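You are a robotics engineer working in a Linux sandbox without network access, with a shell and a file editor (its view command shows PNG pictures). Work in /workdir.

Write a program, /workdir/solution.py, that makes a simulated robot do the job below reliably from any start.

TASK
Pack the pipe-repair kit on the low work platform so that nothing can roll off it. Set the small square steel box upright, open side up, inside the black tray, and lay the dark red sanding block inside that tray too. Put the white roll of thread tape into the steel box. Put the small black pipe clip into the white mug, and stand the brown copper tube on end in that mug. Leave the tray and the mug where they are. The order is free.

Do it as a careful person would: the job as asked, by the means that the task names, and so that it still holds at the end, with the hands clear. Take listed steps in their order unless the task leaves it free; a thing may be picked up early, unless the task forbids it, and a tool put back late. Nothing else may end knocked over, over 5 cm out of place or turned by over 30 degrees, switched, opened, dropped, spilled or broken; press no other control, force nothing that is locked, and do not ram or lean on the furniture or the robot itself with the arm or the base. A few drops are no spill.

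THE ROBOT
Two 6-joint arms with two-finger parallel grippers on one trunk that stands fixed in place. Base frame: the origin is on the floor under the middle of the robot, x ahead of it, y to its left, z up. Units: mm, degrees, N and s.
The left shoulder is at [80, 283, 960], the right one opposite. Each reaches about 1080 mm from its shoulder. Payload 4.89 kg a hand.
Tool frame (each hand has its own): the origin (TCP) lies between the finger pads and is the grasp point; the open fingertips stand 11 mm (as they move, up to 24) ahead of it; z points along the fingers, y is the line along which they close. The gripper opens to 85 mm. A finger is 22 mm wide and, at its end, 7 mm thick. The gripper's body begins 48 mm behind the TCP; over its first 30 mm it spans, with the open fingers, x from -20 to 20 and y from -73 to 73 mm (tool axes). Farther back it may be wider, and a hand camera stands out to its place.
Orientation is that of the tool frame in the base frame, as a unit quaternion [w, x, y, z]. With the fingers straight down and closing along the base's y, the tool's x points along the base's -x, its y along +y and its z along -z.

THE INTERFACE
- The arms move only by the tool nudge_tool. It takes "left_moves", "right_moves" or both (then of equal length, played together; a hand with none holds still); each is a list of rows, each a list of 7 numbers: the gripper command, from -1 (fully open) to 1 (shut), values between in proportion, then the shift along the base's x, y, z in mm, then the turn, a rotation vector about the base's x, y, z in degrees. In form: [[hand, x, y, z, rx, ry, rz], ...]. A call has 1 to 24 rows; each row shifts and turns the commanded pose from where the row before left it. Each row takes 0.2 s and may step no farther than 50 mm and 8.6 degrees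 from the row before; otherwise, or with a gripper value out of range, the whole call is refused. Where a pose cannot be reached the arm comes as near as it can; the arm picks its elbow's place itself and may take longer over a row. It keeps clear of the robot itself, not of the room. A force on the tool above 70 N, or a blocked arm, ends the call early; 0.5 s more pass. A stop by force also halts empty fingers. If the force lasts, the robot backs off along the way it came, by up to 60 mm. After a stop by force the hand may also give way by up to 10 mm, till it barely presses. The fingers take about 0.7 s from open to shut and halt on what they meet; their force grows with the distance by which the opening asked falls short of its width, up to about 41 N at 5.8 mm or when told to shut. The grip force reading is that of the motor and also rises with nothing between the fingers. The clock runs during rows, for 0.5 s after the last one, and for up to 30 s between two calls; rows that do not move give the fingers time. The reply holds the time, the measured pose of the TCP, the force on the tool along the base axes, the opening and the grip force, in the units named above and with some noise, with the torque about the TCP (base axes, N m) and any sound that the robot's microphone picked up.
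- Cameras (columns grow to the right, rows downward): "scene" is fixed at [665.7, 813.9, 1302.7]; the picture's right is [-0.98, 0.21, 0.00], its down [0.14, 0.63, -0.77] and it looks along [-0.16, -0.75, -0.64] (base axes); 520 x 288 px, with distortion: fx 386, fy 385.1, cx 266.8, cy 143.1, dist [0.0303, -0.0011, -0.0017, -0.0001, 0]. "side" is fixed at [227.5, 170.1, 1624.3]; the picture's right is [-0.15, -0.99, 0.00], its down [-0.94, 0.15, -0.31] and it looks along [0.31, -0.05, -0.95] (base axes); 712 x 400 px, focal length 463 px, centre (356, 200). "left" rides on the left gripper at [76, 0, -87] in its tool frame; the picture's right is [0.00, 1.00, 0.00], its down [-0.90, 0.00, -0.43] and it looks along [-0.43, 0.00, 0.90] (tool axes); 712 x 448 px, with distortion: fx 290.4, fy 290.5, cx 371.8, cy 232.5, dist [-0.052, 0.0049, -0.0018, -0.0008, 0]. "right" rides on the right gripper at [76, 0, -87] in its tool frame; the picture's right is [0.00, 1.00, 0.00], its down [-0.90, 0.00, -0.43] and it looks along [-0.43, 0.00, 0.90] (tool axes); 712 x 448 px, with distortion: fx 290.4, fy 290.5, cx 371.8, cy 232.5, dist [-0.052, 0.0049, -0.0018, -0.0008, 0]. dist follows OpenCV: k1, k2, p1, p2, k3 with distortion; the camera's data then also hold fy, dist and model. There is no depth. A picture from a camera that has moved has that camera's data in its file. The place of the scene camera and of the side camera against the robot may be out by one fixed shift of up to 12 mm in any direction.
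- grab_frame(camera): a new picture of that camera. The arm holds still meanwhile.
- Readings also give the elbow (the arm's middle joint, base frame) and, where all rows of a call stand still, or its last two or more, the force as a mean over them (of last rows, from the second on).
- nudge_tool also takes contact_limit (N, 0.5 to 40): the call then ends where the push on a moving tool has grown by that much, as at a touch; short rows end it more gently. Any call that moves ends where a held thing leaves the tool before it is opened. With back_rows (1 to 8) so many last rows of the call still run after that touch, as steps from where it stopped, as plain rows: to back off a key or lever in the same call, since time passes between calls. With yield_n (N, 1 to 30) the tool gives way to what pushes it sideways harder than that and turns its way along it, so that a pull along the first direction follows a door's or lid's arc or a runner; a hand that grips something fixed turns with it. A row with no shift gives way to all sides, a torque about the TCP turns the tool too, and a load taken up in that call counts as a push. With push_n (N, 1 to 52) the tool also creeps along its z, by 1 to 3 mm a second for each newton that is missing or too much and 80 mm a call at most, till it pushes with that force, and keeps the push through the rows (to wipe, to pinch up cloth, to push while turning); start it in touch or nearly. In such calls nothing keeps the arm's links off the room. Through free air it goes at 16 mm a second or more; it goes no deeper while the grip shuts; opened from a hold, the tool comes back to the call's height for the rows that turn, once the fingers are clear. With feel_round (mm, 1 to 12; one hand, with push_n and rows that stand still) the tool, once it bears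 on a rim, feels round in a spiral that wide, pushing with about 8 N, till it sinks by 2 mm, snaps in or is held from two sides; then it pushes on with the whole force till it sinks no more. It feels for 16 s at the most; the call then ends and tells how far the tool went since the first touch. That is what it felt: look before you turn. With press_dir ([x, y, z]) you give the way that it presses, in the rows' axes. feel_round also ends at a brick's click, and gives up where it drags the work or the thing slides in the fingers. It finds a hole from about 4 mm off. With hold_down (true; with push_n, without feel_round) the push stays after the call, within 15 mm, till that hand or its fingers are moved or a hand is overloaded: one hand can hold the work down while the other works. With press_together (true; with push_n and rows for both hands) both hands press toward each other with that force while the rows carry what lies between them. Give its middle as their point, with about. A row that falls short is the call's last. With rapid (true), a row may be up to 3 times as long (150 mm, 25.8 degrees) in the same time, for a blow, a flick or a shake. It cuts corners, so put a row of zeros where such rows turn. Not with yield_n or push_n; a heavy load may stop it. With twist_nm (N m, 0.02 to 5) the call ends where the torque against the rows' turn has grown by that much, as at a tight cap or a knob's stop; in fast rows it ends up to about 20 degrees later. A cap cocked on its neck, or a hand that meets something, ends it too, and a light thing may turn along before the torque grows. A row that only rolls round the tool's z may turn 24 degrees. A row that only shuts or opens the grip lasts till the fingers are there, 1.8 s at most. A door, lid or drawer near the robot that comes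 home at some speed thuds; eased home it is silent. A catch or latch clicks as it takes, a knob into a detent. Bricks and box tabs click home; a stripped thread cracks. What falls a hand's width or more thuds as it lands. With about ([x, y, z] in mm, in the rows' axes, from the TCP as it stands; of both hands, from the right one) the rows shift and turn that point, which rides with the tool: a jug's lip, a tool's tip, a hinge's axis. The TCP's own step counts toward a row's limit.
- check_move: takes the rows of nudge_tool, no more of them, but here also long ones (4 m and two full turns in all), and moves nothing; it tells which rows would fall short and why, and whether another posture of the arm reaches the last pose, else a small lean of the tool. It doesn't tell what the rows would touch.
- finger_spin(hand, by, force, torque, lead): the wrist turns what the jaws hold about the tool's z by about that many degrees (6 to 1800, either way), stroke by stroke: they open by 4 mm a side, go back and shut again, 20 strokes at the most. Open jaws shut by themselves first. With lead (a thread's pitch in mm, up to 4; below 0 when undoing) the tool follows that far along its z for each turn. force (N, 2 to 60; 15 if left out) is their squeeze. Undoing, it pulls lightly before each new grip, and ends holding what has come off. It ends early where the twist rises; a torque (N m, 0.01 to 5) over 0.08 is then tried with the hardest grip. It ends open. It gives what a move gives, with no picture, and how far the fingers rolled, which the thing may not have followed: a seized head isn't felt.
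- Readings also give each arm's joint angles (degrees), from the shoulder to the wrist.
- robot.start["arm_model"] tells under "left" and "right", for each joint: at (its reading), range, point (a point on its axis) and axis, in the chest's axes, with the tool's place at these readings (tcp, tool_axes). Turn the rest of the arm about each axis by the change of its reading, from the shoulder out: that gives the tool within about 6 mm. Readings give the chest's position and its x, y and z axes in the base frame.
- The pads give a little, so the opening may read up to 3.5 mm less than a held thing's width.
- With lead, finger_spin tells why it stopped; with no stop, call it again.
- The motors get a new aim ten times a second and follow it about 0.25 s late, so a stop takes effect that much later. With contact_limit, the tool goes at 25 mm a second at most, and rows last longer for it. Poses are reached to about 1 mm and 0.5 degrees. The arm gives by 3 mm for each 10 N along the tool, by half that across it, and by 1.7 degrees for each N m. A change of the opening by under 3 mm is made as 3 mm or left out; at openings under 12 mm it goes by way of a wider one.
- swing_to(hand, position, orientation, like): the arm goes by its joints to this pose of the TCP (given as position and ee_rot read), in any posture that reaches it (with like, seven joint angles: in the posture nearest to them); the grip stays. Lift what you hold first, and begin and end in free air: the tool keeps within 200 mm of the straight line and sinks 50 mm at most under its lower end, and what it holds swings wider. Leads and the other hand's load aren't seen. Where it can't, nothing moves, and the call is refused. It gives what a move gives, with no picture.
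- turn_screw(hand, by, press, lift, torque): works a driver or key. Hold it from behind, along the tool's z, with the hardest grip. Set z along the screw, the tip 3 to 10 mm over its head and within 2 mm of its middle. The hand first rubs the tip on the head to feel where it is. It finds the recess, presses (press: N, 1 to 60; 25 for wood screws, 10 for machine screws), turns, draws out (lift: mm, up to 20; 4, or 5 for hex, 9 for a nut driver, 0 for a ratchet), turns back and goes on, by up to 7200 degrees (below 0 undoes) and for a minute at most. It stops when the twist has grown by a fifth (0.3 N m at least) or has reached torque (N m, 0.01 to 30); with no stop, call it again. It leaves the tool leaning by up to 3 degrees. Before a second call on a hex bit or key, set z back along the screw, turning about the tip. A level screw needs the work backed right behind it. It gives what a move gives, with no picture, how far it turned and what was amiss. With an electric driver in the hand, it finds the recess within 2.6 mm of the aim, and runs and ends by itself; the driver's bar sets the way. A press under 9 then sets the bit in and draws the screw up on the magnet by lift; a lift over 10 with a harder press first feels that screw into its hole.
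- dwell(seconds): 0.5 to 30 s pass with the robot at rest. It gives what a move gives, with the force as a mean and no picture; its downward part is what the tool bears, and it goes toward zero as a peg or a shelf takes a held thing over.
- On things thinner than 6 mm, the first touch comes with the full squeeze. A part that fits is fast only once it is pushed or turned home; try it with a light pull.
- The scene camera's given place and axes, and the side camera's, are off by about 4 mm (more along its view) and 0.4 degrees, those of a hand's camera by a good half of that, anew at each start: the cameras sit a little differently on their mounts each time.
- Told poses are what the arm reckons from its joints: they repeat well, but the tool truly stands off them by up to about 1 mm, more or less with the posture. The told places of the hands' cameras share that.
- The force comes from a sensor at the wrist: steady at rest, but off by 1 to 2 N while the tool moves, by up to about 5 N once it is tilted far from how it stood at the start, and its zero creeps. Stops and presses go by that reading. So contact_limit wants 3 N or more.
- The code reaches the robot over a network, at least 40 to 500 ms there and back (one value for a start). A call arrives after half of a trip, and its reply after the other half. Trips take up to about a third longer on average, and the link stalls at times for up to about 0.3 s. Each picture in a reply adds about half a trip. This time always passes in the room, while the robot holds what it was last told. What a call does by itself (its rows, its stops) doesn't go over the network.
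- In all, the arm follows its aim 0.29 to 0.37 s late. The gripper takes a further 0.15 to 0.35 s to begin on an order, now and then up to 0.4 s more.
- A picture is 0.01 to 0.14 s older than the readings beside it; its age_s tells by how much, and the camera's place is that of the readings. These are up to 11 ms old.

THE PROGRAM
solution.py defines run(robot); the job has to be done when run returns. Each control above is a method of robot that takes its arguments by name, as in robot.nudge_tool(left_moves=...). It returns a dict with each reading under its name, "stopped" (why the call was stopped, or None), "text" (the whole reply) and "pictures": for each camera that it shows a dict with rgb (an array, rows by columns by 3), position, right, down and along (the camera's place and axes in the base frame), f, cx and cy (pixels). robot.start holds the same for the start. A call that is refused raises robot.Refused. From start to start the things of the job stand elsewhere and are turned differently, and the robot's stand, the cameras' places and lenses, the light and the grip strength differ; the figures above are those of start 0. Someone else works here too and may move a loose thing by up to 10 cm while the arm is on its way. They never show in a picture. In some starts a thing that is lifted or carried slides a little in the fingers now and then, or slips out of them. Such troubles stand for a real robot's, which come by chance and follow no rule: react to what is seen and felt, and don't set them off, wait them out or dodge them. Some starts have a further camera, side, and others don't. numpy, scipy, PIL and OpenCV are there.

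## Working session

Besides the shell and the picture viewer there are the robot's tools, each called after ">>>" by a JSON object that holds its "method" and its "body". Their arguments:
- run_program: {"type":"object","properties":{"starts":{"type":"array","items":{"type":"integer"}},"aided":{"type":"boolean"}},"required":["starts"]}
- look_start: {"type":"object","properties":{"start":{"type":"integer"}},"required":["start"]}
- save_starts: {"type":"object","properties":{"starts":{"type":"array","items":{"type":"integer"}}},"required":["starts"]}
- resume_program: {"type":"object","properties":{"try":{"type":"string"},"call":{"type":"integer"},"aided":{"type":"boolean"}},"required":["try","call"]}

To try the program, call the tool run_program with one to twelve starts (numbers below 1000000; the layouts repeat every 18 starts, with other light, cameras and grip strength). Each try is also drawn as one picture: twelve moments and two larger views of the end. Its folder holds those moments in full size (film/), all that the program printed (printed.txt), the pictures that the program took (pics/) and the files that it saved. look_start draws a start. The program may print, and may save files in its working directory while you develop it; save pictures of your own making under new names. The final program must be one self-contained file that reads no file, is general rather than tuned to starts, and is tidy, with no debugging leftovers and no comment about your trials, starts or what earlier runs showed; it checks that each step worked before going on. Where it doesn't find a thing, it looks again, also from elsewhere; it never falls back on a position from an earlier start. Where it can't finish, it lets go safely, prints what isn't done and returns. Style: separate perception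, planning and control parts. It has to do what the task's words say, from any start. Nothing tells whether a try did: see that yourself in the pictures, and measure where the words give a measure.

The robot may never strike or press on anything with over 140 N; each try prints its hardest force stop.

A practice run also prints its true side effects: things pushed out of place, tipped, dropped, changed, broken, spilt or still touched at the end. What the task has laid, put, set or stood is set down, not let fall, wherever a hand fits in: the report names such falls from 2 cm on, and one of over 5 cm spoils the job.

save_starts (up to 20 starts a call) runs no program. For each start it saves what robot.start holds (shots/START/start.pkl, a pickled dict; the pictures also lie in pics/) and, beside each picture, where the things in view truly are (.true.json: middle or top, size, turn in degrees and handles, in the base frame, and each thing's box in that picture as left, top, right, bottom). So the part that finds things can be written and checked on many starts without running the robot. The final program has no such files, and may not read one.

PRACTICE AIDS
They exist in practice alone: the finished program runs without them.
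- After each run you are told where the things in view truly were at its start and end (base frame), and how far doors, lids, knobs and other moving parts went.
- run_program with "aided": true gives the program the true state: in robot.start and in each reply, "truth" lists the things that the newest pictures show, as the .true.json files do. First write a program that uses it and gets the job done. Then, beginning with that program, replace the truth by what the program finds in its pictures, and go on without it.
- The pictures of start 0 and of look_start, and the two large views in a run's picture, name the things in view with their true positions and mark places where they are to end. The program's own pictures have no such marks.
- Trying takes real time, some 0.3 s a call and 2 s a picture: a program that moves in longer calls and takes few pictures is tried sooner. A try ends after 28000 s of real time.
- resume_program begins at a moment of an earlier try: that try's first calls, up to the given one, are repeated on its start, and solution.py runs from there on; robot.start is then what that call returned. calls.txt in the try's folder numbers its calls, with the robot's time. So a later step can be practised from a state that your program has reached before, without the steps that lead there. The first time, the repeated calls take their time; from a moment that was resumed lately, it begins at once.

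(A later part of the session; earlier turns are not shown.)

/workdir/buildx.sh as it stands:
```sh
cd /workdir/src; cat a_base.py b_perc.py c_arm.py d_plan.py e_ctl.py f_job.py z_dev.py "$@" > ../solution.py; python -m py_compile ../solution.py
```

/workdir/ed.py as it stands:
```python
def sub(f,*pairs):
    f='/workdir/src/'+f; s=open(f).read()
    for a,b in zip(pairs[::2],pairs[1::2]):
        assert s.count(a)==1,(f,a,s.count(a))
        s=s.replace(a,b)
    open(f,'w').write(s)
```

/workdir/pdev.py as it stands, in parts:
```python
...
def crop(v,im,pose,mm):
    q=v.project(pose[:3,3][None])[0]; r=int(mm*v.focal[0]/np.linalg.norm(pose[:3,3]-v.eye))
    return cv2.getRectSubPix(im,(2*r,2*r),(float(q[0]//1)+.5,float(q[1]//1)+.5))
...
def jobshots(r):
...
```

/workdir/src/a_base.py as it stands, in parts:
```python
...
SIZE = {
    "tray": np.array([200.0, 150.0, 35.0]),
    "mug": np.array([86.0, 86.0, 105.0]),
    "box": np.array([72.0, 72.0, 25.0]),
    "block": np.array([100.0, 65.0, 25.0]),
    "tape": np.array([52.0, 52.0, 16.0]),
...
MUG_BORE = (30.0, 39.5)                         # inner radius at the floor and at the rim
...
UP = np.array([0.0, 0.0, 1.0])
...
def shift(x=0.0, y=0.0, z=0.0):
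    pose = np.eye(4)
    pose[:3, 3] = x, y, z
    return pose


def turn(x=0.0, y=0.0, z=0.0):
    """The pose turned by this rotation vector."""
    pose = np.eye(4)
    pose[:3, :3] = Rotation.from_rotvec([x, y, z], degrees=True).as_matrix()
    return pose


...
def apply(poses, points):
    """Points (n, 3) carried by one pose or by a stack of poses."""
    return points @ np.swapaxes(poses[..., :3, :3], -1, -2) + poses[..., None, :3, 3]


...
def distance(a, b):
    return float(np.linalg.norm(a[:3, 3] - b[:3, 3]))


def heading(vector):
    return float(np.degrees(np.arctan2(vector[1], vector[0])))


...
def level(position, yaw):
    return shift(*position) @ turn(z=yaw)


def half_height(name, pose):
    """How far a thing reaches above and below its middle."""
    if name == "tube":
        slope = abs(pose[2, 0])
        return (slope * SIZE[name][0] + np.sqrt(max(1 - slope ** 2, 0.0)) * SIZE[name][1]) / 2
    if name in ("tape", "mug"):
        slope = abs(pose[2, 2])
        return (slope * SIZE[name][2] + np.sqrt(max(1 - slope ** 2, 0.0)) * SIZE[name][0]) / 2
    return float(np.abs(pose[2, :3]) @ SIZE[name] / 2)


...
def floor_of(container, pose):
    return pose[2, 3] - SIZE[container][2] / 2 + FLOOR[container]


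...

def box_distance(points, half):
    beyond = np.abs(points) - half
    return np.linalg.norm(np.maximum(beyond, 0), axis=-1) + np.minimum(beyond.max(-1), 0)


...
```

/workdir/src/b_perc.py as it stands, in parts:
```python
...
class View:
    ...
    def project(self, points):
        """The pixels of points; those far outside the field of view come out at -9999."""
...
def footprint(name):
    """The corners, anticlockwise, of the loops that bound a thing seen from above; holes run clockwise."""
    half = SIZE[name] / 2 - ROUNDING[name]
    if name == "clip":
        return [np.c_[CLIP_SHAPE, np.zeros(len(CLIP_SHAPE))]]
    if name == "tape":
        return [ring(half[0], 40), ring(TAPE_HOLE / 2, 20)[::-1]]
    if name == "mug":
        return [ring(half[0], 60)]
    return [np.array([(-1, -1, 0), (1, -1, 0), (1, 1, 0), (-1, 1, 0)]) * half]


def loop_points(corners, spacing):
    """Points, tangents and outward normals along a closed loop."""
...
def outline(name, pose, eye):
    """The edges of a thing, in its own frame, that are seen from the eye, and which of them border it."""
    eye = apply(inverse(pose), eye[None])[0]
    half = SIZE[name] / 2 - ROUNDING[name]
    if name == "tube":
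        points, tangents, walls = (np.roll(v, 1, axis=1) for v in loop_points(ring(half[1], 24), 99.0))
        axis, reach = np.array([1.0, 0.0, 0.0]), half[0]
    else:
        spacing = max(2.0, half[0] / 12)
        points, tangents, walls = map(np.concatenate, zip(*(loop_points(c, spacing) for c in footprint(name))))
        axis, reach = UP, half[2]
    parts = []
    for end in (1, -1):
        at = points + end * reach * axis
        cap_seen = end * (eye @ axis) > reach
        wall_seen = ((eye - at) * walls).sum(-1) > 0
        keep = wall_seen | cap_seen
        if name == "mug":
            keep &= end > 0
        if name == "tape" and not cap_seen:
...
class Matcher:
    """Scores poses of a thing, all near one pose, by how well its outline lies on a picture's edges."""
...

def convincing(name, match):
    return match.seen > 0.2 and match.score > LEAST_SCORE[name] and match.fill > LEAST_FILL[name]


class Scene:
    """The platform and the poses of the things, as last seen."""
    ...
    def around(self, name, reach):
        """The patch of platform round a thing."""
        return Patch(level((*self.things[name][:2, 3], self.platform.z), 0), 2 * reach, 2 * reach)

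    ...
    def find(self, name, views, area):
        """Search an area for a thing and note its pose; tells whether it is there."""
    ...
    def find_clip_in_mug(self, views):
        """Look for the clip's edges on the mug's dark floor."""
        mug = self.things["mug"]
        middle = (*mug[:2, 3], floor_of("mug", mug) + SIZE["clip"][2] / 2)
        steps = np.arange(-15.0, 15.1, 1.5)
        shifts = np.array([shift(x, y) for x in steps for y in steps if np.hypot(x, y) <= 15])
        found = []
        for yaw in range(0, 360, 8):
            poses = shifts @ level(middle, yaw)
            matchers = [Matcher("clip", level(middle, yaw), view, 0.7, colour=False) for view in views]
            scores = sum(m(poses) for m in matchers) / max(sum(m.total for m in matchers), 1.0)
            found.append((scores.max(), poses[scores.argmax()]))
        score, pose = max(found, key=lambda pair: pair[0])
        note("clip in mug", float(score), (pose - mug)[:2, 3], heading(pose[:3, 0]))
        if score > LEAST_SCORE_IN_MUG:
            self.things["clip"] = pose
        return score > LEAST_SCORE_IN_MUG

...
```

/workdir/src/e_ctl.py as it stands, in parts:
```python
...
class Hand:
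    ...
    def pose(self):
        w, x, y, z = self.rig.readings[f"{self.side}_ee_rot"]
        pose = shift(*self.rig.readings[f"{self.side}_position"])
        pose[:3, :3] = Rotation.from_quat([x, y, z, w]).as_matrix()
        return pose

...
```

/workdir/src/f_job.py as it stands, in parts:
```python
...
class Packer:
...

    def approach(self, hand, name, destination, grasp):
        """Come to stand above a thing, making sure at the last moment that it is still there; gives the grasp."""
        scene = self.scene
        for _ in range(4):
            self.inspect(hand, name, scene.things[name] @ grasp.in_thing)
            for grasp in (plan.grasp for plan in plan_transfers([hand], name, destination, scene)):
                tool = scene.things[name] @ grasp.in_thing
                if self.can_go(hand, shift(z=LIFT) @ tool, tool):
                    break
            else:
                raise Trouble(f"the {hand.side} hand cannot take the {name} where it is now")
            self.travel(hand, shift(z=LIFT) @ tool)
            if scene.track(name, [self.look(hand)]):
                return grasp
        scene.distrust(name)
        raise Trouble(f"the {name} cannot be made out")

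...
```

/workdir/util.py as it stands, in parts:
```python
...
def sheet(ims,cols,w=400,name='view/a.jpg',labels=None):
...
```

>>> {"method": "run_program", "body": {"starts": [2,3,4], "aided": true}}

```text
start 2: the program ran to its end; ended at 329 s after 202 calls; force stops 0; side effects: none; picture: runs/016_start2/film.png
truly, at the start (base frame, mm): steel back box middle [630.0, -53.0, 581.0], turned -45.0 degrees; tray top [607.0, 143.0, 573.0], turned -45.0 degrees; abrasive block middle [742.0, 48.0, 581.0], turned -147.0 degrees; thread tape roll middle [882.0, -119.0, 577.0], turned -12.0 degrees; steel back box top [630.0, -53.0, 572.0], turned -45.0 degrees; 20 mm black clip middle [869.0, -36.0, 575.0], turned 89.0 degrees; site mug top [451.0, 245.0, 575.0], turned 27.0 degrees; tarnished copper pipe middle [800.0, -200.0, 582.0], turned -38.0 degrees; patterned mug middle [468.0, 253.0, 622.0], turned 27.0 degrees; paperwork tray middle [607.0, 143.0, 586.0], turned -45.0 degrees
truly, at the end (base frame, mm): steel back box middle [642.0, 106.0, 587.0], turned -46.0 degrees; tray top [607.0, 142.0, 574.0], turned -45.0 degrees; abrasive block middle [586.0, 173.0, 587.0], turned -135.0 degrees; thread tape roll middle [644.0, 102.0, 586.0], turned 3.0 degrees; steel back box top [642.0, 106.0, 577.0], turned -46.0 degrees; 20 mm black clip middle [451.0, 250.0, 583.0], turned 157.0 degrees; site mug top [447.0, 239.0, 577.0], turned 26.0 degrees; tarnished copper pipe middle [445.0, 224.0, 697.0], turned -150.0 degrees
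.4] yaw 77 truetilt 90
  [266s #50] fit track mug 1v s1.09 f0.68 seen0.38 at [447.4 241.5 623.1] moved [-1.2  0.2  0. ] tilt 0 err [-2.8 -2.5  0.1] yaw -0 truetilt 0
  [276s #50] STOP stopped in row 16 (right hand): the force on the tool changed by as much as was asked; the commanded pose now lies on the row's line, as far along as the tool g [[0.4, 0.5, 0.0], [0.5, 1.4, -0.2]]
  [276s #50] short tube 22.38
  [286s #50] STOP stopped in row 16 (right hand): the force on the tool changed by as much as was asked; the commanded pose now lies on the row's line, as far along as the tool g [[0.4, 0.3, 0.2], [0.6, 1.3, -2.7]]
  [286s #50] sank 11.5 aside 18.45
  [293s #51] fit find_tube_in_mug tube 1v s0.31 f0.84 seen0.66 at [454.2 216.6 696.3] moved [-2.1  3.9  0.5] tilt 85 err [ 9.2 -7.4 -0.7] yaw 70 truetilt 90
  [293s #51] fit find_tube_in_mug tube 1v s0.35 f0.85 seen0.67 at [426.3 230.4 697. ] moved [3.4 3.9 1.2] tilt 87 err [-18.7   6.4  -0. ] yaw -62 truetilt 90
  [293s #51] fit find_tube_in_mug tube 1v s0.40 f0.84 seen0.70 at [420.8 232.6 697.2] moved [ 0.9 -1.1  1.4] tilt 86 err [-24.2   8.6   0.2] yaw -62 truetilt 90
  [293s #51] packed tube True
  [317s #57] fit find mug 6v s0.68 f0.56 seen1.00 at [446.8 239.4 629. ] moved [-0.4  3.5  6.5] tilt 0 err [-1.3  0.1  5. ] yaw 0 truetilt 0
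  [317s #57] look mug 0.73
  [317s #57] fit find tray 6v s0.76 f0.93 seen0.97 at [605.  142.  589.8] moved [0.2 0.2 2.3] tilt 0 err [-2.   0.   1.8] yaw -0 truetilt 0
  [317s #57] look tray 0.92
  [317s #57] fit find block 6v s0.60 f0.97 seen1.00 at [586.  172.9 589.6] moved [-0.1  0.2  0.7] tilt 0 err [-0.  -0.1  2.6] yaw -0 truetilt 0
  [317s #57] look block 1.6
  [317s #57] fit find box 6v s0.79 f0.58 seen1.00 at [641.8 106.5 590.2] moved [-0.6  1.3  1.3] tilt 0 err [-0.2  0.5  3.2] yaw 1 truetilt 0
  [317s #57] look box 0.98
  [317s #57] fit find tape 6v s0.78 f0.91 seen1.00 at [642.8 102.6 588. ] moved [-2.2  2.2 -0.6] tilt 0 err [-1.2  0.6  2. ] yaw 0 truetilt 0
  [317s #57] look tape 1.09
  [317s #57] fit find_tube_in_mug tube 6v s0.47 f0.28 seen1.00 at [443.4 225.7 702.7] moved [ 4.1 -0.7  0.2] tilt 90 err [-1.6  1.7  5.7] yaw 32 truetilt 90
  [317s #57] fit find_tube_in_mug tube 6v s0.48 f0.28 seen1.00 at [443.8 225.2 701.1] moved [-3.   0.8 -1.4] tilt 90 err [-1.2  1.2  4.1] yaw 19 truetilt 90
  [317s #57] fit find_tube_in_mug tube 6v s0.48 f0.28 seen1.00 at [443.4 225.8 703.5] moved [0.5 0.9 1. ] tilt 89 err [-1.6  1.8  6.5] yaw 43 truetilt 90
The kit is packed.

start 3: the program ran to its end; ended at 538 s after 291 calls; force stops 0; side effects: none; picture: runs/016_start3/film.png
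truly, at the start (base frame, mm): steel back box middle [776.0, 68.0, 581.0], turned -122.0 degrees; tray top [651.0, 201.0, 573.0], turned 112.0 degrees; abrasive block middle [813.0, -78.0, 581.0], turned 41.0 degrees; thread tape roll middle [694.0, -142.0, 577.0], turned -45.0 degrees; steel back box top [776.0, 68.0, 572.0], turned -122.0 degrees; 20 mm black clip middle [922.0, -134.0, 575.0], turned 62.0 degrees; site mug top [468.0, 307.0, 575.0], turned -113.0 degrees; tarnished copper pipe middle [800.0, -184.0, 582.0], turned -45.0 degrees; paperwork tray middle [651.0, 201.0, 586.0], turned 112.0 degrees; patterned mug middle [461.0, 290.0, 622.0], turned -113.0 degrees
truly, at the end (base frame, mm): steel back box middle [668.0, 155.0, 585.0], turned -158.0 degrees; tray top [650.0, 200.0, 573.0], turned 112.0 degrees; abrasive block middle [634.0, 237.0, 585.0], turned 22.0 degrees; thread tape roll middle [664.0, 150.0, 585.0], turned -10.0 degrees; steel back box top [668.0, 155.0, 576.0], turned -158.0 degrees; 20 mm black clip middle [469.0, 287.0, 589.0], turned -131.0 degrees; tarnished copper pipe middle [465.0, 353.0, 708.0], turned -86.0 degrees
5] yaw 75 truetilt 67
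  [484s #87] fit find_tube_in_mug tube 1v s0.18 f0.67 seen0.69 at [461.6 339.2 687.7] moved [-3.8  0.8  2.5] tilt 66 err [ -3.4 -13.8 -20.3] yaw -7 truetilt 67
  [484s #87] fit find_tube_in_mug tube 1v s0.24 f0.61 seen0.65 at [495.7 301.6 692.5] moved [0.3 3.1 1.8] tilt 73 err [ 30.7 -51.4 -15.5] yaw 74 truetilt 67
  [484s #87] packed tube True
  [510s #93] fit find mug 6v s0.69 f0.59 seen1.00 at [466.8 306.3 624. ] moved [ 2.4 -0.7 -0.5] tilt 0 err [-1.1 -0.   2. ] yaw 0 truetilt 0
  [510s #93] look mug 0.78
  [510s #93] fit find tray 6v s0.54 f0.90 seen1.00 at [647.9 200.9 587.4] moved [ 2.9  0.9 -2.1] tilt 0 err [-2.1  0.9  1.4] yaw 1 truetilt 0
  [510s #93] look tray 0.82
  [510s #93] fit find block 6v s0.47 f0.97 seen1.00 at [633.  238.5 585.7] moved [ 1.  -0.1 -0.8] tilt 0 err [-1.   1.5  0.7] yaw -0 truetilt 0
  [510s #93] look block 1.57
  [510s #93] fit find box 6v s0.69 f0.64 seen1.00 at [667.5 156.1 587. ] moved [-0.8  0.5  0.6] tilt 0 err [-0.5  1.1  2. ] yaw 1 truetilt 0
  [510s #93] look box 0.99
  [510s #93] fit find tape 6v s0.83 f0.95 seen1.00 at [663.1 150.4 585.3] moved [-0.3 -0.7 -0.3] tilt 0 err [-0.9  0.4  0.3] yaw -0 truetilt 0
  [510s #93] look tape 1.29
  [510s #93] fit find_tube_in_mug tube 6v s0.23 f0.42 seen0.91 at [468.2 277.  697.2] moved [1.4 0.4 0.7] tilt 81 err [  3.2 -76.  -10.8] yaw 10 truetilt 67
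  [510s #93] fit find_tube_in_mug tube 6v s0.15 f0.46 seen1.00 at [465.8 298.  697.5] moved [ 1.1 -0.5 -0. ] tilt 89 err [  0.8 -55.  -10.5] yaw -89 truetilt 67
  [510s #93] fit find_tube_in_mug tube 6v s0.18 f0.78 seen0.94 at [461.6 337.  689.8] moved [ 3.1 -0.1  1.8] tilt 64 err [ -3.4 -16.  -18.2] yaw 12 truetilt 67
  [510s #93] fit find_tube_in_mug tube 6v s0.23 f0.42 seen0.91 at [468.2 277.  697.2] moved [1.4 0.4 0.7] tilt 81 err [  3.2 -76.  -10.8] yaw 10 truetilt 67
  [510s #93] fit find_tube_in_mug tube 6v s0.15 f0.46 seen1.00 at [465.8 298.  697.5] moved [ 1.1 -0.5 -0. ] tilt 89 err [  0.8 -55.  -10.5] yaw -89 truetilt 67
  [510s #93] fit find_tube_in_mug tube 6v s0.18 f0.78 seen0.94 at [461.6 337.  689.8] moved [ 3.1 -0.1  1.8] tilt 64 err [ -3.4 -16.  -18.2] yaw 12 truetilt 67
  [534s #95] fit find mug 2v s0.69 f0.56 seen1.00 at [466.1 307.7 624.2] moved [-0.7 -0.6 -0.3] tilt 0 err [-1.8  1.4  2.2] yaw 0 truetilt 0
  [534s #95] look mug 0.81
  [534s #95] clip in mug 0.24 [ 4.5 10.5] 8.0
Not in sight: tube, clip
Not done: the clip is not seen in the mug.
Not done: the tube is not seen in the mug.

start 4: the program ran to its end; ended at 416 s after 226 calls; force stops 0; side effects: none; picture: runs/016_start4/film.png
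truly, at the start (base frame, mm): steel back box middle [536.0, -46.0, 581.0], turned 136.0 degrees; tray top [619.0, 104.0, 573.0], turned 133.0 degrees; abrasive block middle [798.0, -70.0, 581.0], turned 57.0 degrees; thread tape roll middle [712.0, -13.0, 577.0], turned -64.0 degrees; steel back box top [536.0, -46.0, 572.0], turned 136.0 degrees; 20 mm black clip middle [819.0, -199.0, 575.0], turned -151.0 degrees; site mug top [484.0, 205.0, 575.0], turned 127.0 degrees; tarnished copper pipe middle [900.0, -198.0, 582.0], turned -44.0 degrees; patterned mug middle [473.0, 220.0, 622.0], turned 127.0 degrees; paperwork tray middle [619.0, 104.0, 586.0], turned 133.0 degrees
truly, at the end (base frame, mm): steel back box middle [650.0, 67.0, 587.0], turned 134.0 degrees; tray top [618.0, 103.0, 574.0], turned 133.0 degrees; abrasive block middle [598.0, 137.0, 587.0], turned 43.0 degrees; thread tape roll middle [650.0, 68.0, 586.0], turned -62.0 degrees; steel back box top [650.0, 67.0, 577.0], turned 134.0 degrees; 20 mm black clip middle [475.0, 203.0, 591.0], turned 31.0 degrees; site mug top [489.0, 206.0, 577.0], turned 131.0 degrees; tarnished copper pipe middle [504.0, 210.0, 697.0], turned -149.0 degrees
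 fit track mug 1v s1.01 f0.80 seen0.43 at [485.9 205.5 623.8] moved [-0.3  0.6  0. ] tilt 0 err [ 1.3 -0.4 -0.2] yaw -0 truetilt 1
  [343s #60] STOP stopped in row 6 (right hand): the force on the tool changed by as much as was asked; the commanded pose now lies on the row's line, as far along as the tool go [[0.3, -0.8, 0.5], [0.5, 0.2, 0.8]]
  [343s #60] short tube 37.09
  [353s #60] STOP stopped in row 8 (right hand): the force on the tool changed by as much as was asked; the commanded pose now lies on the row's line, as far along as the tool go [[0.2, -0.6, 0.7], [0.6, 0.2, 1.5]]
  [353s #60] sank 0.1 aside 19.76
  [366s #60] sank 16.8 aside 18.2
  [373s #61] fit find_tube_in_mug tube 1v s0.52 f0.70 seen0.69 at [494.5 216.1 696. ] moved [ 0.8 -1.8 -1.3] tilt 89 err [-9.5  6.1 -1. ] yaw -0 truetilt 90
  [373s #61] fit find_tube_in_mug tube 1v s0.50 f0.70 seen0.69 at [494.3 216.2 696. ] moved [ 4.2 -3.2 -1.3] tilt 89 err [-9.7  6.2 -1. ] yaw -4 truetilt 90
  [373s #61] fit find_tube_in_mug tube 1v s0.48 f0.71 seen0.70 at [491.6 217.8 695.9] moved [ 5.4 -2.1 -1.4] tilt 89 err [-12.4   7.8  -1.1] yaw -11 truetilt 90
  [373s #61] packed tube True
  [403s #67] fit find mug 6v s0.69 f0.49 seen1.00 at [487.5 205.  626.3] moved [0.2 0.2 1.8] tilt 0 err [-1.1 -1.7  2.3] yaw 0 truetilt 1
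  [403s #67] look mug 0.69
  [403s #67] fit find tray 6v s0.83 f0.95 seen0.90 at [615.  102.  589.1] moved [ 1.3  0.9 -0.4] tilt 0 err [-3.  -1.   1.1] yaw 0 truetilt 1
  [403s #67] look tray 1.02
  [403s #67] fit find block 6v s0.65 f0.97 seen1.00 at [596.3 136.7 587.5] moved [-0.4 -0.7 -0.6] tilt 0 err [-1.7 -0.3  0.5] yaw 0 truetilt 1
  [403s #67] look block 1.5
  [403s #67] fit find box 6v s0.78 f0.59 seen1.00 at [648.3  66.2 588.4] moved [ 0.6 -0.8  0.3] tilt 0 err [-1.7 -0.8  1.4] yaw -0 truetilt 1
  [403s #67] look box 1.0
  [403s #67] fit find tape 6v s0.84 f0.92 seen1.00 at [648.1  67.  586.3] moved [-1.1 -1.5 -0.6] tilt 0 err [-1.9 -1.   0.3] yaw 0 truetilt 1
  [403s #67] look tape 1.24
  [403s #67] fit find_tube_in_mug tube 6v s0.49 f0.29 seen1.00 at [502.2 209.4 697.3] moved [-0.3  4.5 -2.5] tilt 89 err [-1.8 -0.6  0.3] yaw -8 truetilt 90
  [403s #67] fit find_tube_in_mug tube 6v s0.50 f0.29 seen1.00 at [502.  209.7 697.3] moved [ 1.6 -2.8 -2.5] tilt 89 err [-2.  -0.3  0.3] yaw -15 truetilt 90
  [403s #67] fit find_tube_in_mug tube 6v s0.50 f0.29 seen1.00 at [502.1 209.6 697.3] moved [ 0.1  0.7 -2.5] tilt 89 err [-1.9 -0.4  0.3] yaw -12 truetilt 90
The kit is packed.
```

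```bash
cd /workdir && for s in 2 3 4; do echo == $s; grep -n -E 'plan|Trouble|STOP|short|sank|packed|sight|clip in mug' runs/016_start$s/printed.txt | cut -c1-230; done
```

```text
== 2
15:  [20s #5] plan box tray ('left', 2)
24:  [71s #12] STOP stopped in row 9 (left hand): the force on the tool changed by as much as was asked; the commanded pose now lies on the row's line, as far along as the tool got [[0.7, -0.3, 0.0], [1.0, 0.5, 0.3]]
25:  [71s #12] short box 9.1
28:  [80s #13] short box 0.0
31:  [88s #15] packed box True
32:  [88s #15] plan tape box ('right', 4)
43:  [132s #23] short tape 0.0
46:  [141s #25] packed tape True
47:  [141s #25] plan block tray ('right', 13)
56:  [175s #32] short block 0.0
59:  [185s #34] packed block True
60:  [185s #34] plan clip mug ('right', 36)
69:  [225s #41] short clip 0.0
72:  [234s #43] clip in mug 0.62 [3.  7.5] 160.0
73:  [234s #43] packed clip True
74:  [234s #43] plan tube mug ('right', 13)
77:  [239s #45] clip in mug 0.52 [3.  7.5] 160.0
84:  [276s #50] STOP stopped in row 16 (right hand): the force on the tool changed by as much as was asked; the commanded pose now lies on the row's line, as far along as the tool g [[0.4, 0.5, 0.0], [0.5, 1.4, -0.2]]
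85:  [276s #50] short tube 22.38
86:  [286s #50] STOP stopped in row 16 (right hand): the force on the tool changed by as much as was asked; the commanded pose now lies on the row's line, as far along as the tool g [[0.4, 0.3, 0.2], [0.6, 1.3, -2.7]]
87:  [286s #50] sank 11.5 aside 18.45
91:  [293s #51] packed tube True
105:The kit is packed.
== 3
15:  [20s #5] plan box tray ('left', 3)
24:  [74s #12] short box 0.0
27:  [83s #14] packed box True
28:  [83s #14] plan tape box ('right', 4)
39:  [126s #22] short tape 0.0
42:  [135s #24] packed tape True
43:  [135s #24] plan block tray ('right', 9)
52:  [172s #31] short block 0.0
55:  [181s #33] packed block True
56:  [181s #33] plan clip mug ('right', 36)
66:  [221s #40] short clip 0.0
69:  [231s #42] clip in mug 0.24 [10.5 10.5] 80.0
70:  [231s #42] packed clip False
71:Trouble: the clip is not seen in the mug.
86:  [275s #50] clip in mug 0.27 [-13.5   6. ] 136.0
87:Not in sight: clip
102:  [313s #58] clip in mug 0.25 [-13.5   6. ] 128.0
103:Not in sight: clip
120:  [350s #66] clip in mug 0.24 [-13.5   4.5] 136.0
121:Not in sight: clip
122:  [350s #66] plan tube mug ('right', 13)
128:  [384s #71] STOP stopped in row 5 (right hand): the held thing left the tool; the commanded pose is now the measured one [[-0.3, -0.2, -0.5], [0.3, 0.7, -1.1]]
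129:Trouble: the tube slipped out of the fingers.
144:  [431s #79] clip in mug 0.26 [-13.5   6. ] 120.0
145:Not in sight: clip
146:  [431s #79] plan tube mug ('right', 13)
155:  [477s #86] STOP stopped in row 4 (right hand): the force on the tool changed by as much as was asked; the commanded pose now lies on the row's line, as far along as the tool go [[0.0, -0.1, 0.1], [-1.2, -0.8, 2.1]]
156:  [477s #86] short tube 40.32
160:  [484s #87] packed tube True
179:  [534s #95] clip in mug 0.24 [ 4.5 10.5] 8.0
180:Not in sight: tube, clip
== 4
15:  [23s #5] plan box tray ('left', 2)
25:  [81s #12] short box 0.0
28:  [90s #14] packed box True
29:  [90s #14] plan tape box ('left', 1)
40:  [129s #22] short tape 0.0
43:  [138s #24] packed tape True
44:  [138s #24] plan clip mug ('right', 35)
55:  [194s #32] short clip 0.0
58:  [204s #34] clip in mug 0.34 [ 1.5 12. ] -104.0
59:  [204s #34] packed clip True
60:  [204s #34] plan block tray ('right', 26)
65:Trouble: the right hand cannot take the block where it is now.
78:  [242s #44] plan block tray ('right', 25)
87:  [288s #51] short block 0.0
90:  [298s #53] packed block True
91:  [298s #53] plan tube mug ('right', 13)
94:  [305s #55] clip in mug 0.26 [-1.5 12. ] -104.0
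101:  [343s #60] STOP stopped in row 6 (right hand): the force on the tool changed by as much as was asked; the commanded pose now lies on the row's line, as far along as the tool go [[0.3, -0.8, 0.5], [0.5, 0.2, 0.8]]
102:  [343s #60] short tube 37.09
103:  [353s #60] STOP stopped in row 8 (right hand): the force on the tool changed by as much as was asked; the commanded pose now lies on the row's line, as far along as the tool go [[0.2, -0.6, 0.7], [0.6, 0.2, 1.5]]
104:  [353s #60] sank 0.1 aside 19.76
105:  [366s #60] sank 16.8 aside 18.2
109:  [373s #61] packed tube True
123:The kit is packed.
```

View /workdir/runs/016_start3/film.png

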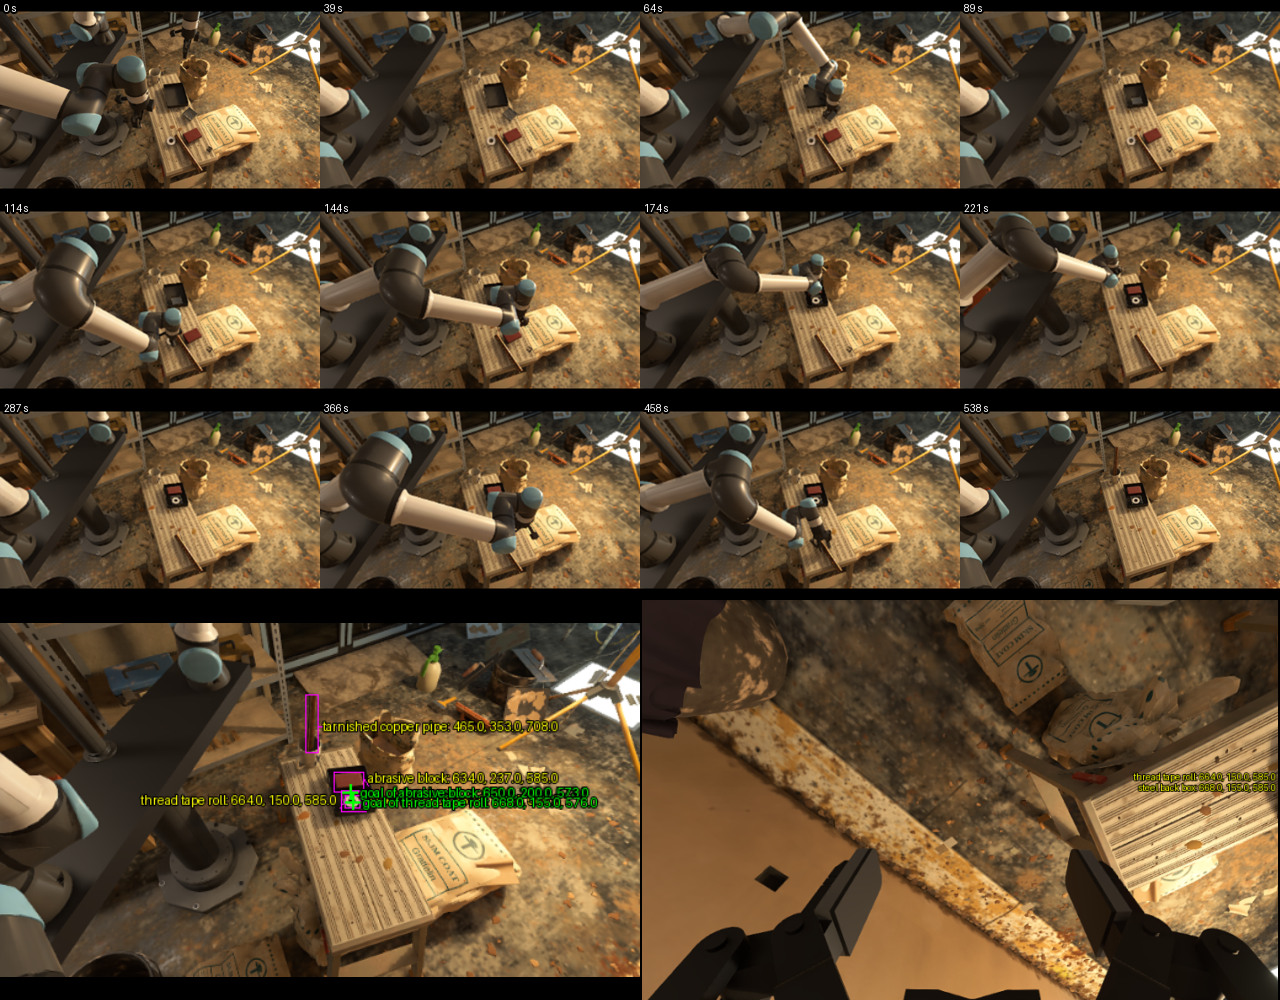

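```bash
cd /workdir && export OMP_NUM_THREADS=1 && cat > t21.py <<'E'
from pdev import *
ims=[];lab=[]
for r,ids in (('016_start3',(40,41,42,49,50)),('016_start4',(32,33,34,54,55)),('016_start2',(41,42,43,44,45))):
    S,P,V=jobshots('runs/'+r)
    for i in ids:
        s=S[i]; v=V(s); m=s['truth']['mug']; c=s['truth']['clip']
        im=(255*(v.rgb/255.)**.6).astype(np.uint8)
        ims.append(cv2.resize(crop(v,im,shift(m[0,3],m[1,3],600),60),(320,320),interpolation=cv2.INTER_CUBIC)); lab.append(f"{r[-1]} {i} {(c-m)[:2,3]} z{c[2,3]:.0f} t{s['tilt']['clip']}")
sheet(ims,5,320,labels=lab)
E
python t21.py
```

```text
(no output)
```

View /workdir/view/a.jpg

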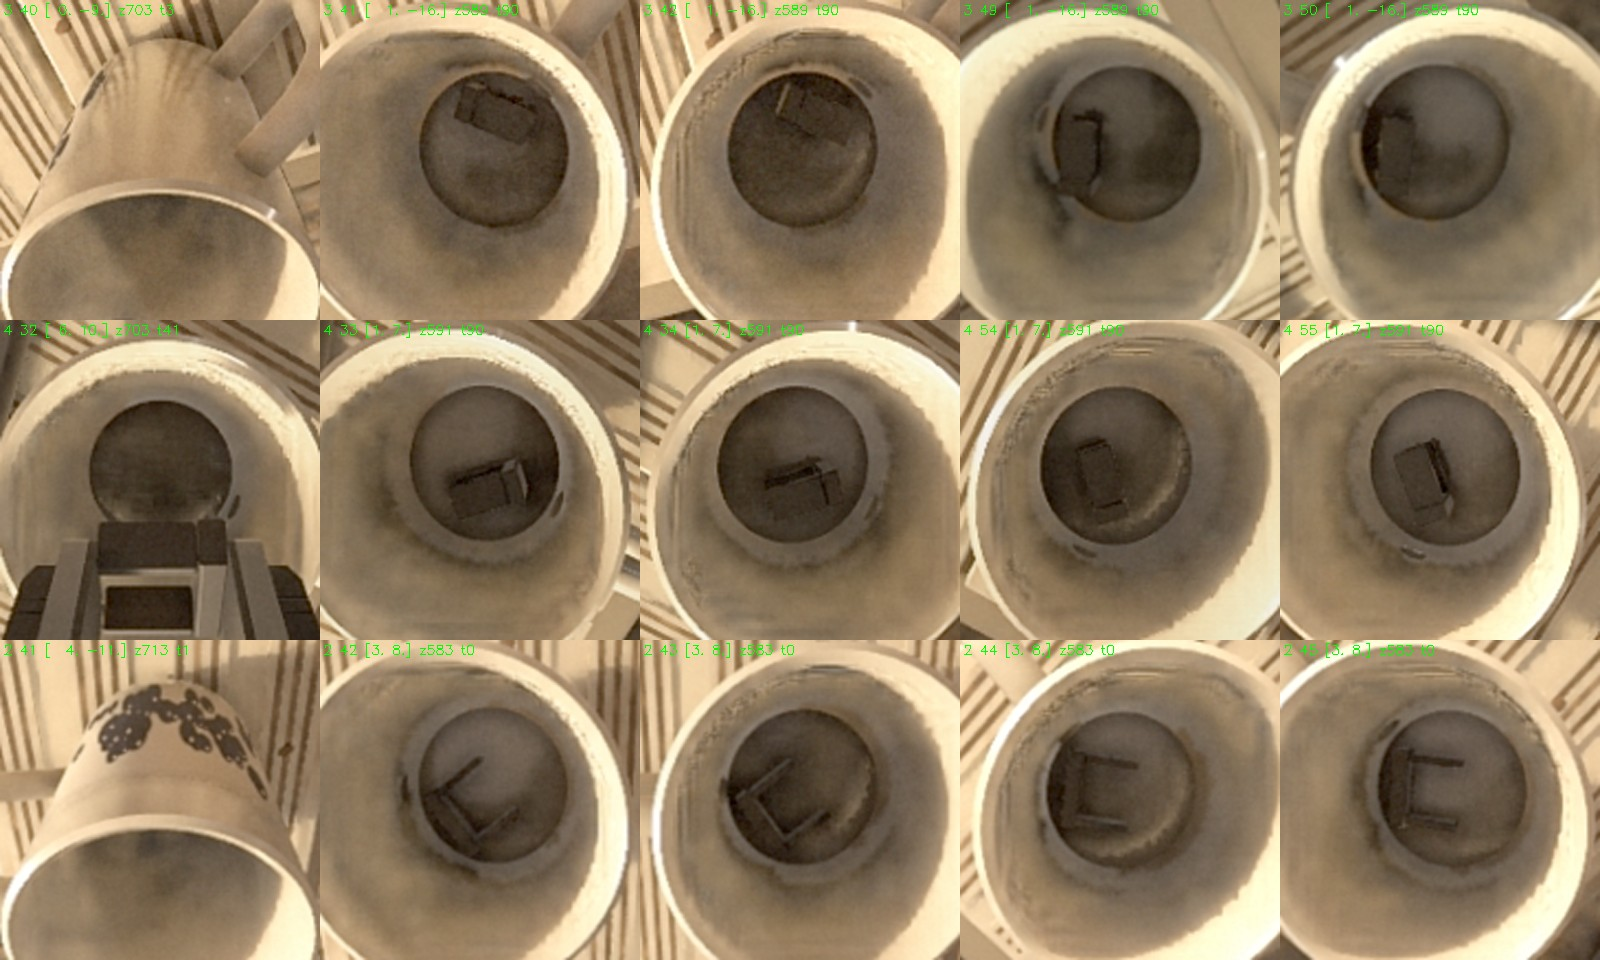

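```bash
cd /workdir && export OMP_NUM_THREADS=1 && sed -n 15,28p runs/016_start2/printed.txt | cut -c1-200; sed -n 60,66p runs/016_start4/printed.txt | cut -c1-200; ls runs; python - <<'E'
from ed import sub
sub('b_perc.py','''        axis, reach = np.array([1.0, 0.0, 0.0]), half[0]
    else:
''','''        axis, reach = np.array([1.0, 0.0, 0.0]), half[0]
    elif name == "clip" and is_on_edge(pose):       # from above it is then a plain block
        points, tangents, walls = (v @ ON_EDGE[:3, :3] for v in loop_points(rectangle(half[1], half[2]), 2.0))
        axis, reach = ON_EDGE[2, :3], half[1]
    else:
''',
'''    return [np.array([(-1, -1, 0), (1, -1, 0), (1, 1, 0), (-1, 1, 0)]) * half]
''','''    return [rectangle(*half[:2])]
''',
'''        middle = (*mug[:2, 3], floor_of("mug", mug) + SIZE["clip"][2] / 2)
        steps = np.arange(-15.0, 15.1, 1.5)
        shifts = np.array([shift(x, y) for x in steps for y in steps if np.hypot(x, y) <= 15])
        found = []
        for yaw in range(0, 360, 8):
            poses = shifts @ level(middle, yaw)
            matchers = [Matcher("clip", level(middle, yaw), view, 0.7, colour=False) for view in views]
            scores = sum(m(poses) for m in matchers) / max(sum(m.total for m in matchers), 1.0)
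            found.append((scores.max(), poses[scores.argmax()]))
''','''        steps = np.arange(-22.5, 22.6, 1.5)
        shifts = np.array([shift(x, y) for x in steps for y in steps])
        found = []
        for middle in clip_postures(mug[:2, 3], floor_of("mug", mug), 8):
            poses = shifts @ middle
            corners = apply(poses, rectangle(*SIZE["clip"][:2] / 2) + SIZE["clip"] * UP / 2)
            poses = poses[np.linalg.norm(corners[..., :2] - mug[:2, 3], axis=-1).max(1) < MUG_BORE[0] + 3]
            matchers = [Matcher("clip", middle, view, 0.7, colour=False) for view in views]
            scores = sum(m(poses) for m in matchers) / max(sum(m.total for m in matchers), 1.0)
            found.append((scores.max(), poses[scores.argmax()]))
        note("postures", [round(float(max(s for s, p in found if is_on_edge(p) == e)), 2) for e in (False, True)])
''',
'''def convincing(name, match):''','''def clip_postures(point, ground, yaw_step):
    """The poses in which the clip may rest at a point: flat or on edge."""
    flat = [level((*point, ground + SIZE["clip"][2] / 2), yaw) for yaw in range(0, 360, yaw_step)]
    return flat + [level((*point, ground + SIZE["clip"][1] / 2), yaw) @ ON_EDGE for yaw in range(0, 180, yaw_step)]


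def convincing(name, match):''')
sub('a_base.py','''def half_height(name, pose):''','''ON_EDGE = turn(x=90)


def is_on_edge(pose):
    return abs(pose[2, 2]) < 0.5


def half_height(name, pose):''',
'''def box_distance(points, half):''','''def rectangle(half_x, half_y):
    return np.array([(-1, -1, 0), (1, -1, 0), (1, 1, 0), (-1, 1, 0)]) * [half_x, half_y, 0.0]


def box_distance(points, half):''')
E
cat > t22.py <<'E'
from pdev import *
import glob
for r in sorted(glob.glob('runs/00[78]_*')+glob.glob('runs/01[6-9]_*')+glob.glob('runs/0[2-9]?_*')):
    try: S,P,V=jobshots(r)
    except Exception as e: print(r,e); continue
    for i in range(len(S)-1):
        a,b=S[i],S[i+1]
        if 'mug' not in a['things'] or a['load'] or 'look_at<' not in a['tag'] or a['tag']!=b['tag'] or 'approach' in a['tag']: continue
        m=a['things']['mug']
        va=V(a); q=va.project(m[:3,3][None])[0]
        if not(35<distance(a['tool'],b['tool'])<50) or np.linalg.norm((va.eye-m[:3,3])[:2])>90: continue
        sc=Scene(); sc.platform=P; sc.things={'mug':m}; vs=[va,V(b)]
        out=[]
        note=lambda *x: out.append(x)
        sc.find('mug',vs,sc.around('mug',40)); out=[]
        t=time.time(); sc.find_clip_in_mug(vs); c=b['truth']['clip']; tm=b['truth']['mug']
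        print(r[5:],i,'IN ' if distance(c,tm)<60 else 'out',out[0][1],out[1][2],round(out[1][3]),'| true',(c-tm)[:2,3] if distance(c,tm)<60 else '',round(heading(c[:3,0])),b['tilt']['clip'],'%.1fs'%(time.time()-t))
E
python t22.py
```

```text
  [20s #5] plan box tray ('left', 2)
  [45s #7] fit find tray 2v s0.60 f0.83 seen1.00 at [605.5 141.5 586.8] moved [ 0.8 -0.1 -0.7] tilt 0 err [-1.5 -1.5  0.8] yaw 0 truetilt 0
  [45s #7] look tray 1.8
  [50s #9] fit find box 2v s0.56 f0.68 seen1.00 at [628.3 -53.8 581.1] moved [ 1.1 -0.3 -1.4] tilt 0 err [-1.7 -0.8  0.1] yaw 0 truetilt 0
  [50s #9] look box 1.33
  [53s #10] fit track box 1v s0.52 f0.60 seen1.00 at [628.5 -53.6 581.1] moved [0.2 0.2 0. ] tilt 0 err [-1.5 -0.6  0.1] yaw -0 truetilt 0
  [64s #11] fit measure_load box 1v s0.62 f0.36 seen0.78 at [628.  -53.9 628.7] moved [ 0.3 -0.5 -0.6] tilt 0 err [-0.  -0.9 -1.3] yaw 0 truetilt 1
  [66s #12] fit measure_load box 1v s0.63 f0.46 seen0.78 at [640.1 106.7 636.6] moved [-0.8  0.4  0.5] tilt 0 err [-0.9 -0.3 -0.4] yaw 0 truetilt 1
  [66s #12] fit track tray 1v s0.71 f0.79 seen0.36 at [603.9 141.9 586.8] moved [-1.6  0.4  0. ] tilt 0 err [-3.1 -0.1 -1.2] yaw 0 truetilt 0
  [71s #12] STOP stopped in row 9 (left hand): the force on the tool changed by as much as was asked; the commanded pose now lies on the row's line, as far along as the tool got [[0.7, -0.3, 0.0], [1.
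  [71s #12] short box 9.1
  [74s #13] fit measure_load box 1v s0.62 f0.53 seen0.80 at [640.6 106.9 627.1] moved [-0.3  0.3 -8.8] tilt 0 err [-1.4 -0.1  0.1] yaw 0 truetilt 0
  [74s #13] fit track tray 1v s0.66 f0.79 seen0.36 at [603.6 143.4 586.8] moved [-1.9  1.8  0. ] tilt 0 err [-3.4  1.4 -1.2] yaw -0 truetilt 0
  [80s #13] short box 0.0
  [204s #34] plan block tray ('right', 26)
  [210s #36] fit find tray 2v s0.58 f0.86 seen0.86 at [616.5 101.3 588.5] moved [ 1.1  0.1 -1. ] tilt 0 err [-1.5 -1.7  0.5] yaw 0 truetilt 1
  [210s #36] look tray 1.6
  [216s #38] fit find block 2v s0.61 f1.00 seen1.00 at [794.5 -73.9 581.5] moved [-0.3  1.3 -3. ] tilt 0 err [-0.5 -1.9 -0.5] yaw 0 truetilt 1
  [216s #38] look block 2.26
Trouble: the right hand cannot take the block where it is now.
  [242s #44] fit find mug 6v s0.88 f0.79 seen1.00 at [483.3 204.6 626.1] moved [ 0.5 -0.2  1.6] tilt 0 err [-1.4 -1.3  2.1] yaw 0 truetilt 1
002_start0
003_start0
004_start2
005_start0
005_start1
006_start10
006_start11
006_start12
006_start13
006_start2
006_start3
006_start4
006_start5
006_start6
006_start7
006_start8
006_start9
007_start0
008_start0
008_start1
008_start16
008_start5
009_start6
010_start10
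010_start3
010_start4
010_start6
010_start7
010_start8
011_start10
011_start4
011_start6
011_start8
012_start10
012_start12
012_start13
012_start4
012_start6
012_start8
013_start12
014_start12
015_start10
015_start12
015_start13
015_start4
015_start6
015_start8
016_start2
016_start3
016_start4
look mug 1.0328534841537476
postures [0.25, 0.24]
clip in mug 0.24762540186861107 [-13.5   9. ] -120.00000000000001Traceback (most recent call last):
  File "/workdir/t22.py", line 17, in <module>
    print(r[5:],i,'IN ' if distance(c,tm)<60 else 'out',out[0][1],out[1][2],round(out[1][3]),'| true',(c-tm)[:2,3] if distance(c,tm)<60 else '',round(heading(c[:3,0])),b['tilt']['clip'],'%.1fs'%(time.time()-t))
                                                        ~~~^^^
IndexError: list index out of range
```

```bash
cd /workdir && export OMP_NUM_THREADS=1 && sed -i 's/        note=lambda \*x: out.append(x)/        import pdev; pdev.note=lambda *x: out.append(x)/' t22.py && python t22.py
```

```text
007_start0 31 out [0.25, 0.24] [-13.5   9. ] -120 | true  105 0 0.8s
007_start0 38 IN  [0.41, 0.31] [-4.5  7.5] 136 | true [-4.  8.] 140 0 0.8s
007_start0 49 IN  [0.43, 0.28] [-4.5  6. ] 144 | true [-4.  8.] 140 0 0.8s
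008_start1 6 out [0.23, 0.26] [-13.5 -19.5] 144 | true  6 0 0.8s
008_start1 13 IN  [0.43, 0.3] [-7.5  1.5] 0 | true [-7.  2.] -1 0 0.9s
008_start1 43 IN  [0.41, 0.32] [-7.5  1.5] 0 | true [-7.  1.] -1 0 0.9s
008_start1 74 IN  [0.44, 0.31] [-7.5  1.5] 0 | true [-7.  1.] -1 0 0.9s
008_start16 6 out [0.24, 0.27] [-22.5 -21. ] 128 | true  143 0 0.7s
008_start16 13 IN  [0.37, 0.31] [-4.5  3. ] 168 | true [-4.  3.] 170 0 0.8s
008_start16 48 IN  [0.58, 0.41] [-4.5  4.5] 168 | true [-4.  3.] 170 0 0.8s
008_start16 79 IN  [0.37, 0.28] [-4.5  3. ] 168 | true [-4.  3.] 170 0 0.7s
008_start5 46 out [0.22, 0.28] [-21.  -22.5] 120 | true  178 1 0.7s
008_start5 54 IN  [0.51, 0.4] [-3.  9.] 128 | true [-3.  9.] 126 1 0.8s
008_start5 56 IN  [0.43, 0.34] [-1.5  9. ] 128 | true [-3.  9.] 126 1 0.8s
008_start5 72 IN  [0.37, 0.36] [-7.5  6. ] 128 | true [-3.  8.] 126 1 0.8s
016_start2 35 out [0.25, 0.24] [15. -6.] 64 | true  89 0 0.6s
016_start2 42 IN  [0.62, 0.35] [3.  7.5] 160 | true [3. 8.] 157 0 0.5s
016_start2 44 IN  [0.52, 0.33] [3.  7.5] 160 | true [3. 8.] 157 0 0.6s
016_start3 34 out [0.22, 0.33] [-22.5 -22.5] 136 | true  62 0 0.8s
016_start3 41 IN  [0.23, 0.49] [  1.5 -16.5] 176 | true [  1. -16.] 29 90 0.9s
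016_start3 49 IN  [0.27, 0.36] [  0.  -16.5] 168 | true [  1. -16.] 29 90 0.6s
016_start3 57 IN  [0.25, 0.37] [  0.  -16.5] 176 | true [  1. -16.] 29 90 0.7s
016_start3 65 IN  [0.26, 0.35] [  0. -15.] 176 | true [  1. -16.] 29 90 0.7s
016_start3 67 IN  [0.23, 0.47] [  1.5 -15. ] 168 | true [  1. -16.] 29 90 0.7s
016_start3 78 IN  [0.24, 0.4] [  0.  -16.5] 168 | true [  1. -16.] 29 90 0.7s
016_start3 80 IN  [0.21, 0.39] [  1.5 -16.5] 168 | true [  1. -16.] 29 90 0.6s
016_start3 94 IN  [0.24, 0.34] [-22.5  -4.5] 96 | true [  1. -20.] -131 90 0.8s
016_start4 25 out [0.23, 0.26] [-19.5 -13.5] 128 | true  -151 1 0.8s
016_start4 33 IN  [0.34, 0.5] [0. 6.] 168 | true [1. 7.] 31 90 0.7s
016_start4 54 IN  [0.27, 0.43] [0. 6.] 168 | true [1. 7.] 31 90 0.7s
```

```bash
cd /workdir && export OMP_NUM_THREADS=1 && python - <<'E'
from ed import sub
sub('b_perc.py','''            corners = apply(poses, rectangle(*SIZE["clip"][:2] / 2) + SIZE["clip"] * UP / 2)
            poses = poses[np.linalg.norm(corners[..., :2] - mug[:2, 3], axis=-1).max(1) < MUG_BORE[0] + 3]
''','''            reach = np.linalg.norm(apply(poses, corners)[..., :2] - mug[:2, 3], axis=-1).max(1)
            poses = poses[reach < MUG_BORE[0] + 2]
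''','''        found = []
        for middle in clip''','''        corners = np.array(list(itertools.product((-0.5, 0.5), repeat=3))) * SIZE["clip"]
        found = []
        for middle in clip''')
E
python t22.py
```

```text
007_start0 31 out [0.21, 0.23] [ 0.  22.5] 0 | true  105 0 0.7s
007_start0 38 IN  [0.41, 0.31] [-4.5  7.5] 136 | true [-4.  8.] 140 0 0.7s
007_start0 49 IN  [0.43, 0.27] [-4.5  6. ] 144 | true [-4.  8.] 140 0 0.6s
008_start1 6 out [0.23, 0.23] [12.   4.5] 24 | true  6 0 0.7s
008_start1 13 IN  [0.43, 0.27] [-7.5  1.5] 0 | true [-7.  2.] -1 0 0.7s
008_start1 43 IN  [0.41, 0.3] [-7.5  1.5] 0 | true [-7.  1.] -1 0 0.7s
008_start1 74 IN  [0.44, 0.31] [-7.5  1.5] 0 | true [-7.  1.] -1 0 0.7s
008_start16 6 out [0.24, 0.22] [13.5  1.5] 8 | true  143 0 0.5s
008_start16 13 IN  [0.37, 0.28] [-4.5  3. ] 168 | true [-4.  3.] 170 0 0.6s
008_start16 48 IN  [0.58, 0.41] [-4.5  4.5] 168 | true [-4.  3.] 170 0 0.6s
008_start16 79 IN  [0.37, 0.28] [-4.5  3. ] 168 | true [-4.  3.] 170 0 0.6s
008_start5 46 out [0.22, 0.22] [-10.5   7.5] -72 | true  178 1 0.7s
008_start5 54 IN  [0.51, 0.37] [-3.  9.] 128 | true [-3.  9.] 126 1 0.7s
008_start5 56 IN  [0.43, 0.34] [-1.5  9. ] 128 | true [-3.  9.] 126 1 0.6s
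008_start5 72 IN  [0.37, 0.31] [-7.5  6. ] 128 | true [-3.  8.] 126 1 0.5s
016_start2 35 out [0.2, 0.24] [  7.5 -18. ] 8 | true  89 0 0.4s
016_start2 42 IN  [0.62, 0.35] [3.  7.5] 160 | true [3. 8.] 157 0 0.4s
016_start2 44 IN  [0.52, 0.33] [3.  7.5] 160 | true [3. 8.] 157 0 0.5s
016_start3 34 out [0.21, 0.24] [  3.  -19.5] 8 | true  62 0 0.7s
016_start3 41 IN  [0.23, 0.49] [  1.5 -16.5] 176 | true [  1. -16.] 29 90 0.6s
016_start3 49 IN  [0.27, 0.36] [  0.  -16.5] 168 | true [  1. -16.] 29 90 0.6s
016_start3 57 IN  [0.24, 0.37] [  0.  -16.5] 176 | true [  1. -16.] 29 90 0.6s
016_start3 65 IN  [0.22, 0.35] [  0. -15.] 176 | true [  1. -16.] 29 90 0.6s
016_start3 67 IN  [0.19, 0.47] [  1.5 -15. ] 168 | true [  1. -16.] 29 90 0.6s
016_start3 78 IN  [0.24, 0.4] [  0.  -16.5] 168 | true [  1. -16.] 29 90 0.6s
016_start3 80 IN  [0.21, 0.39] [  1.5 -16.5] 168 | true [  1. -16.] 29 90 0.6s
016_start3 94 IN  [0.24, 0.31] [-16.5  15. ] 48 | true [  1. -20.] -131 90 0.7s
016_start4 25 out [0.23, 0.24] [ -1.5 -22.5] 176 | true  -151 1 0.6s
016_start4 33 IN  [0.34, 0.5] [0. 6.] 168 | true [1. 7.] 31 90 0.6s
016_start4 54 IN  [0.26, 0.43] [0. 6.] 168 | true [1. 7.] 31 90 0.6s
```

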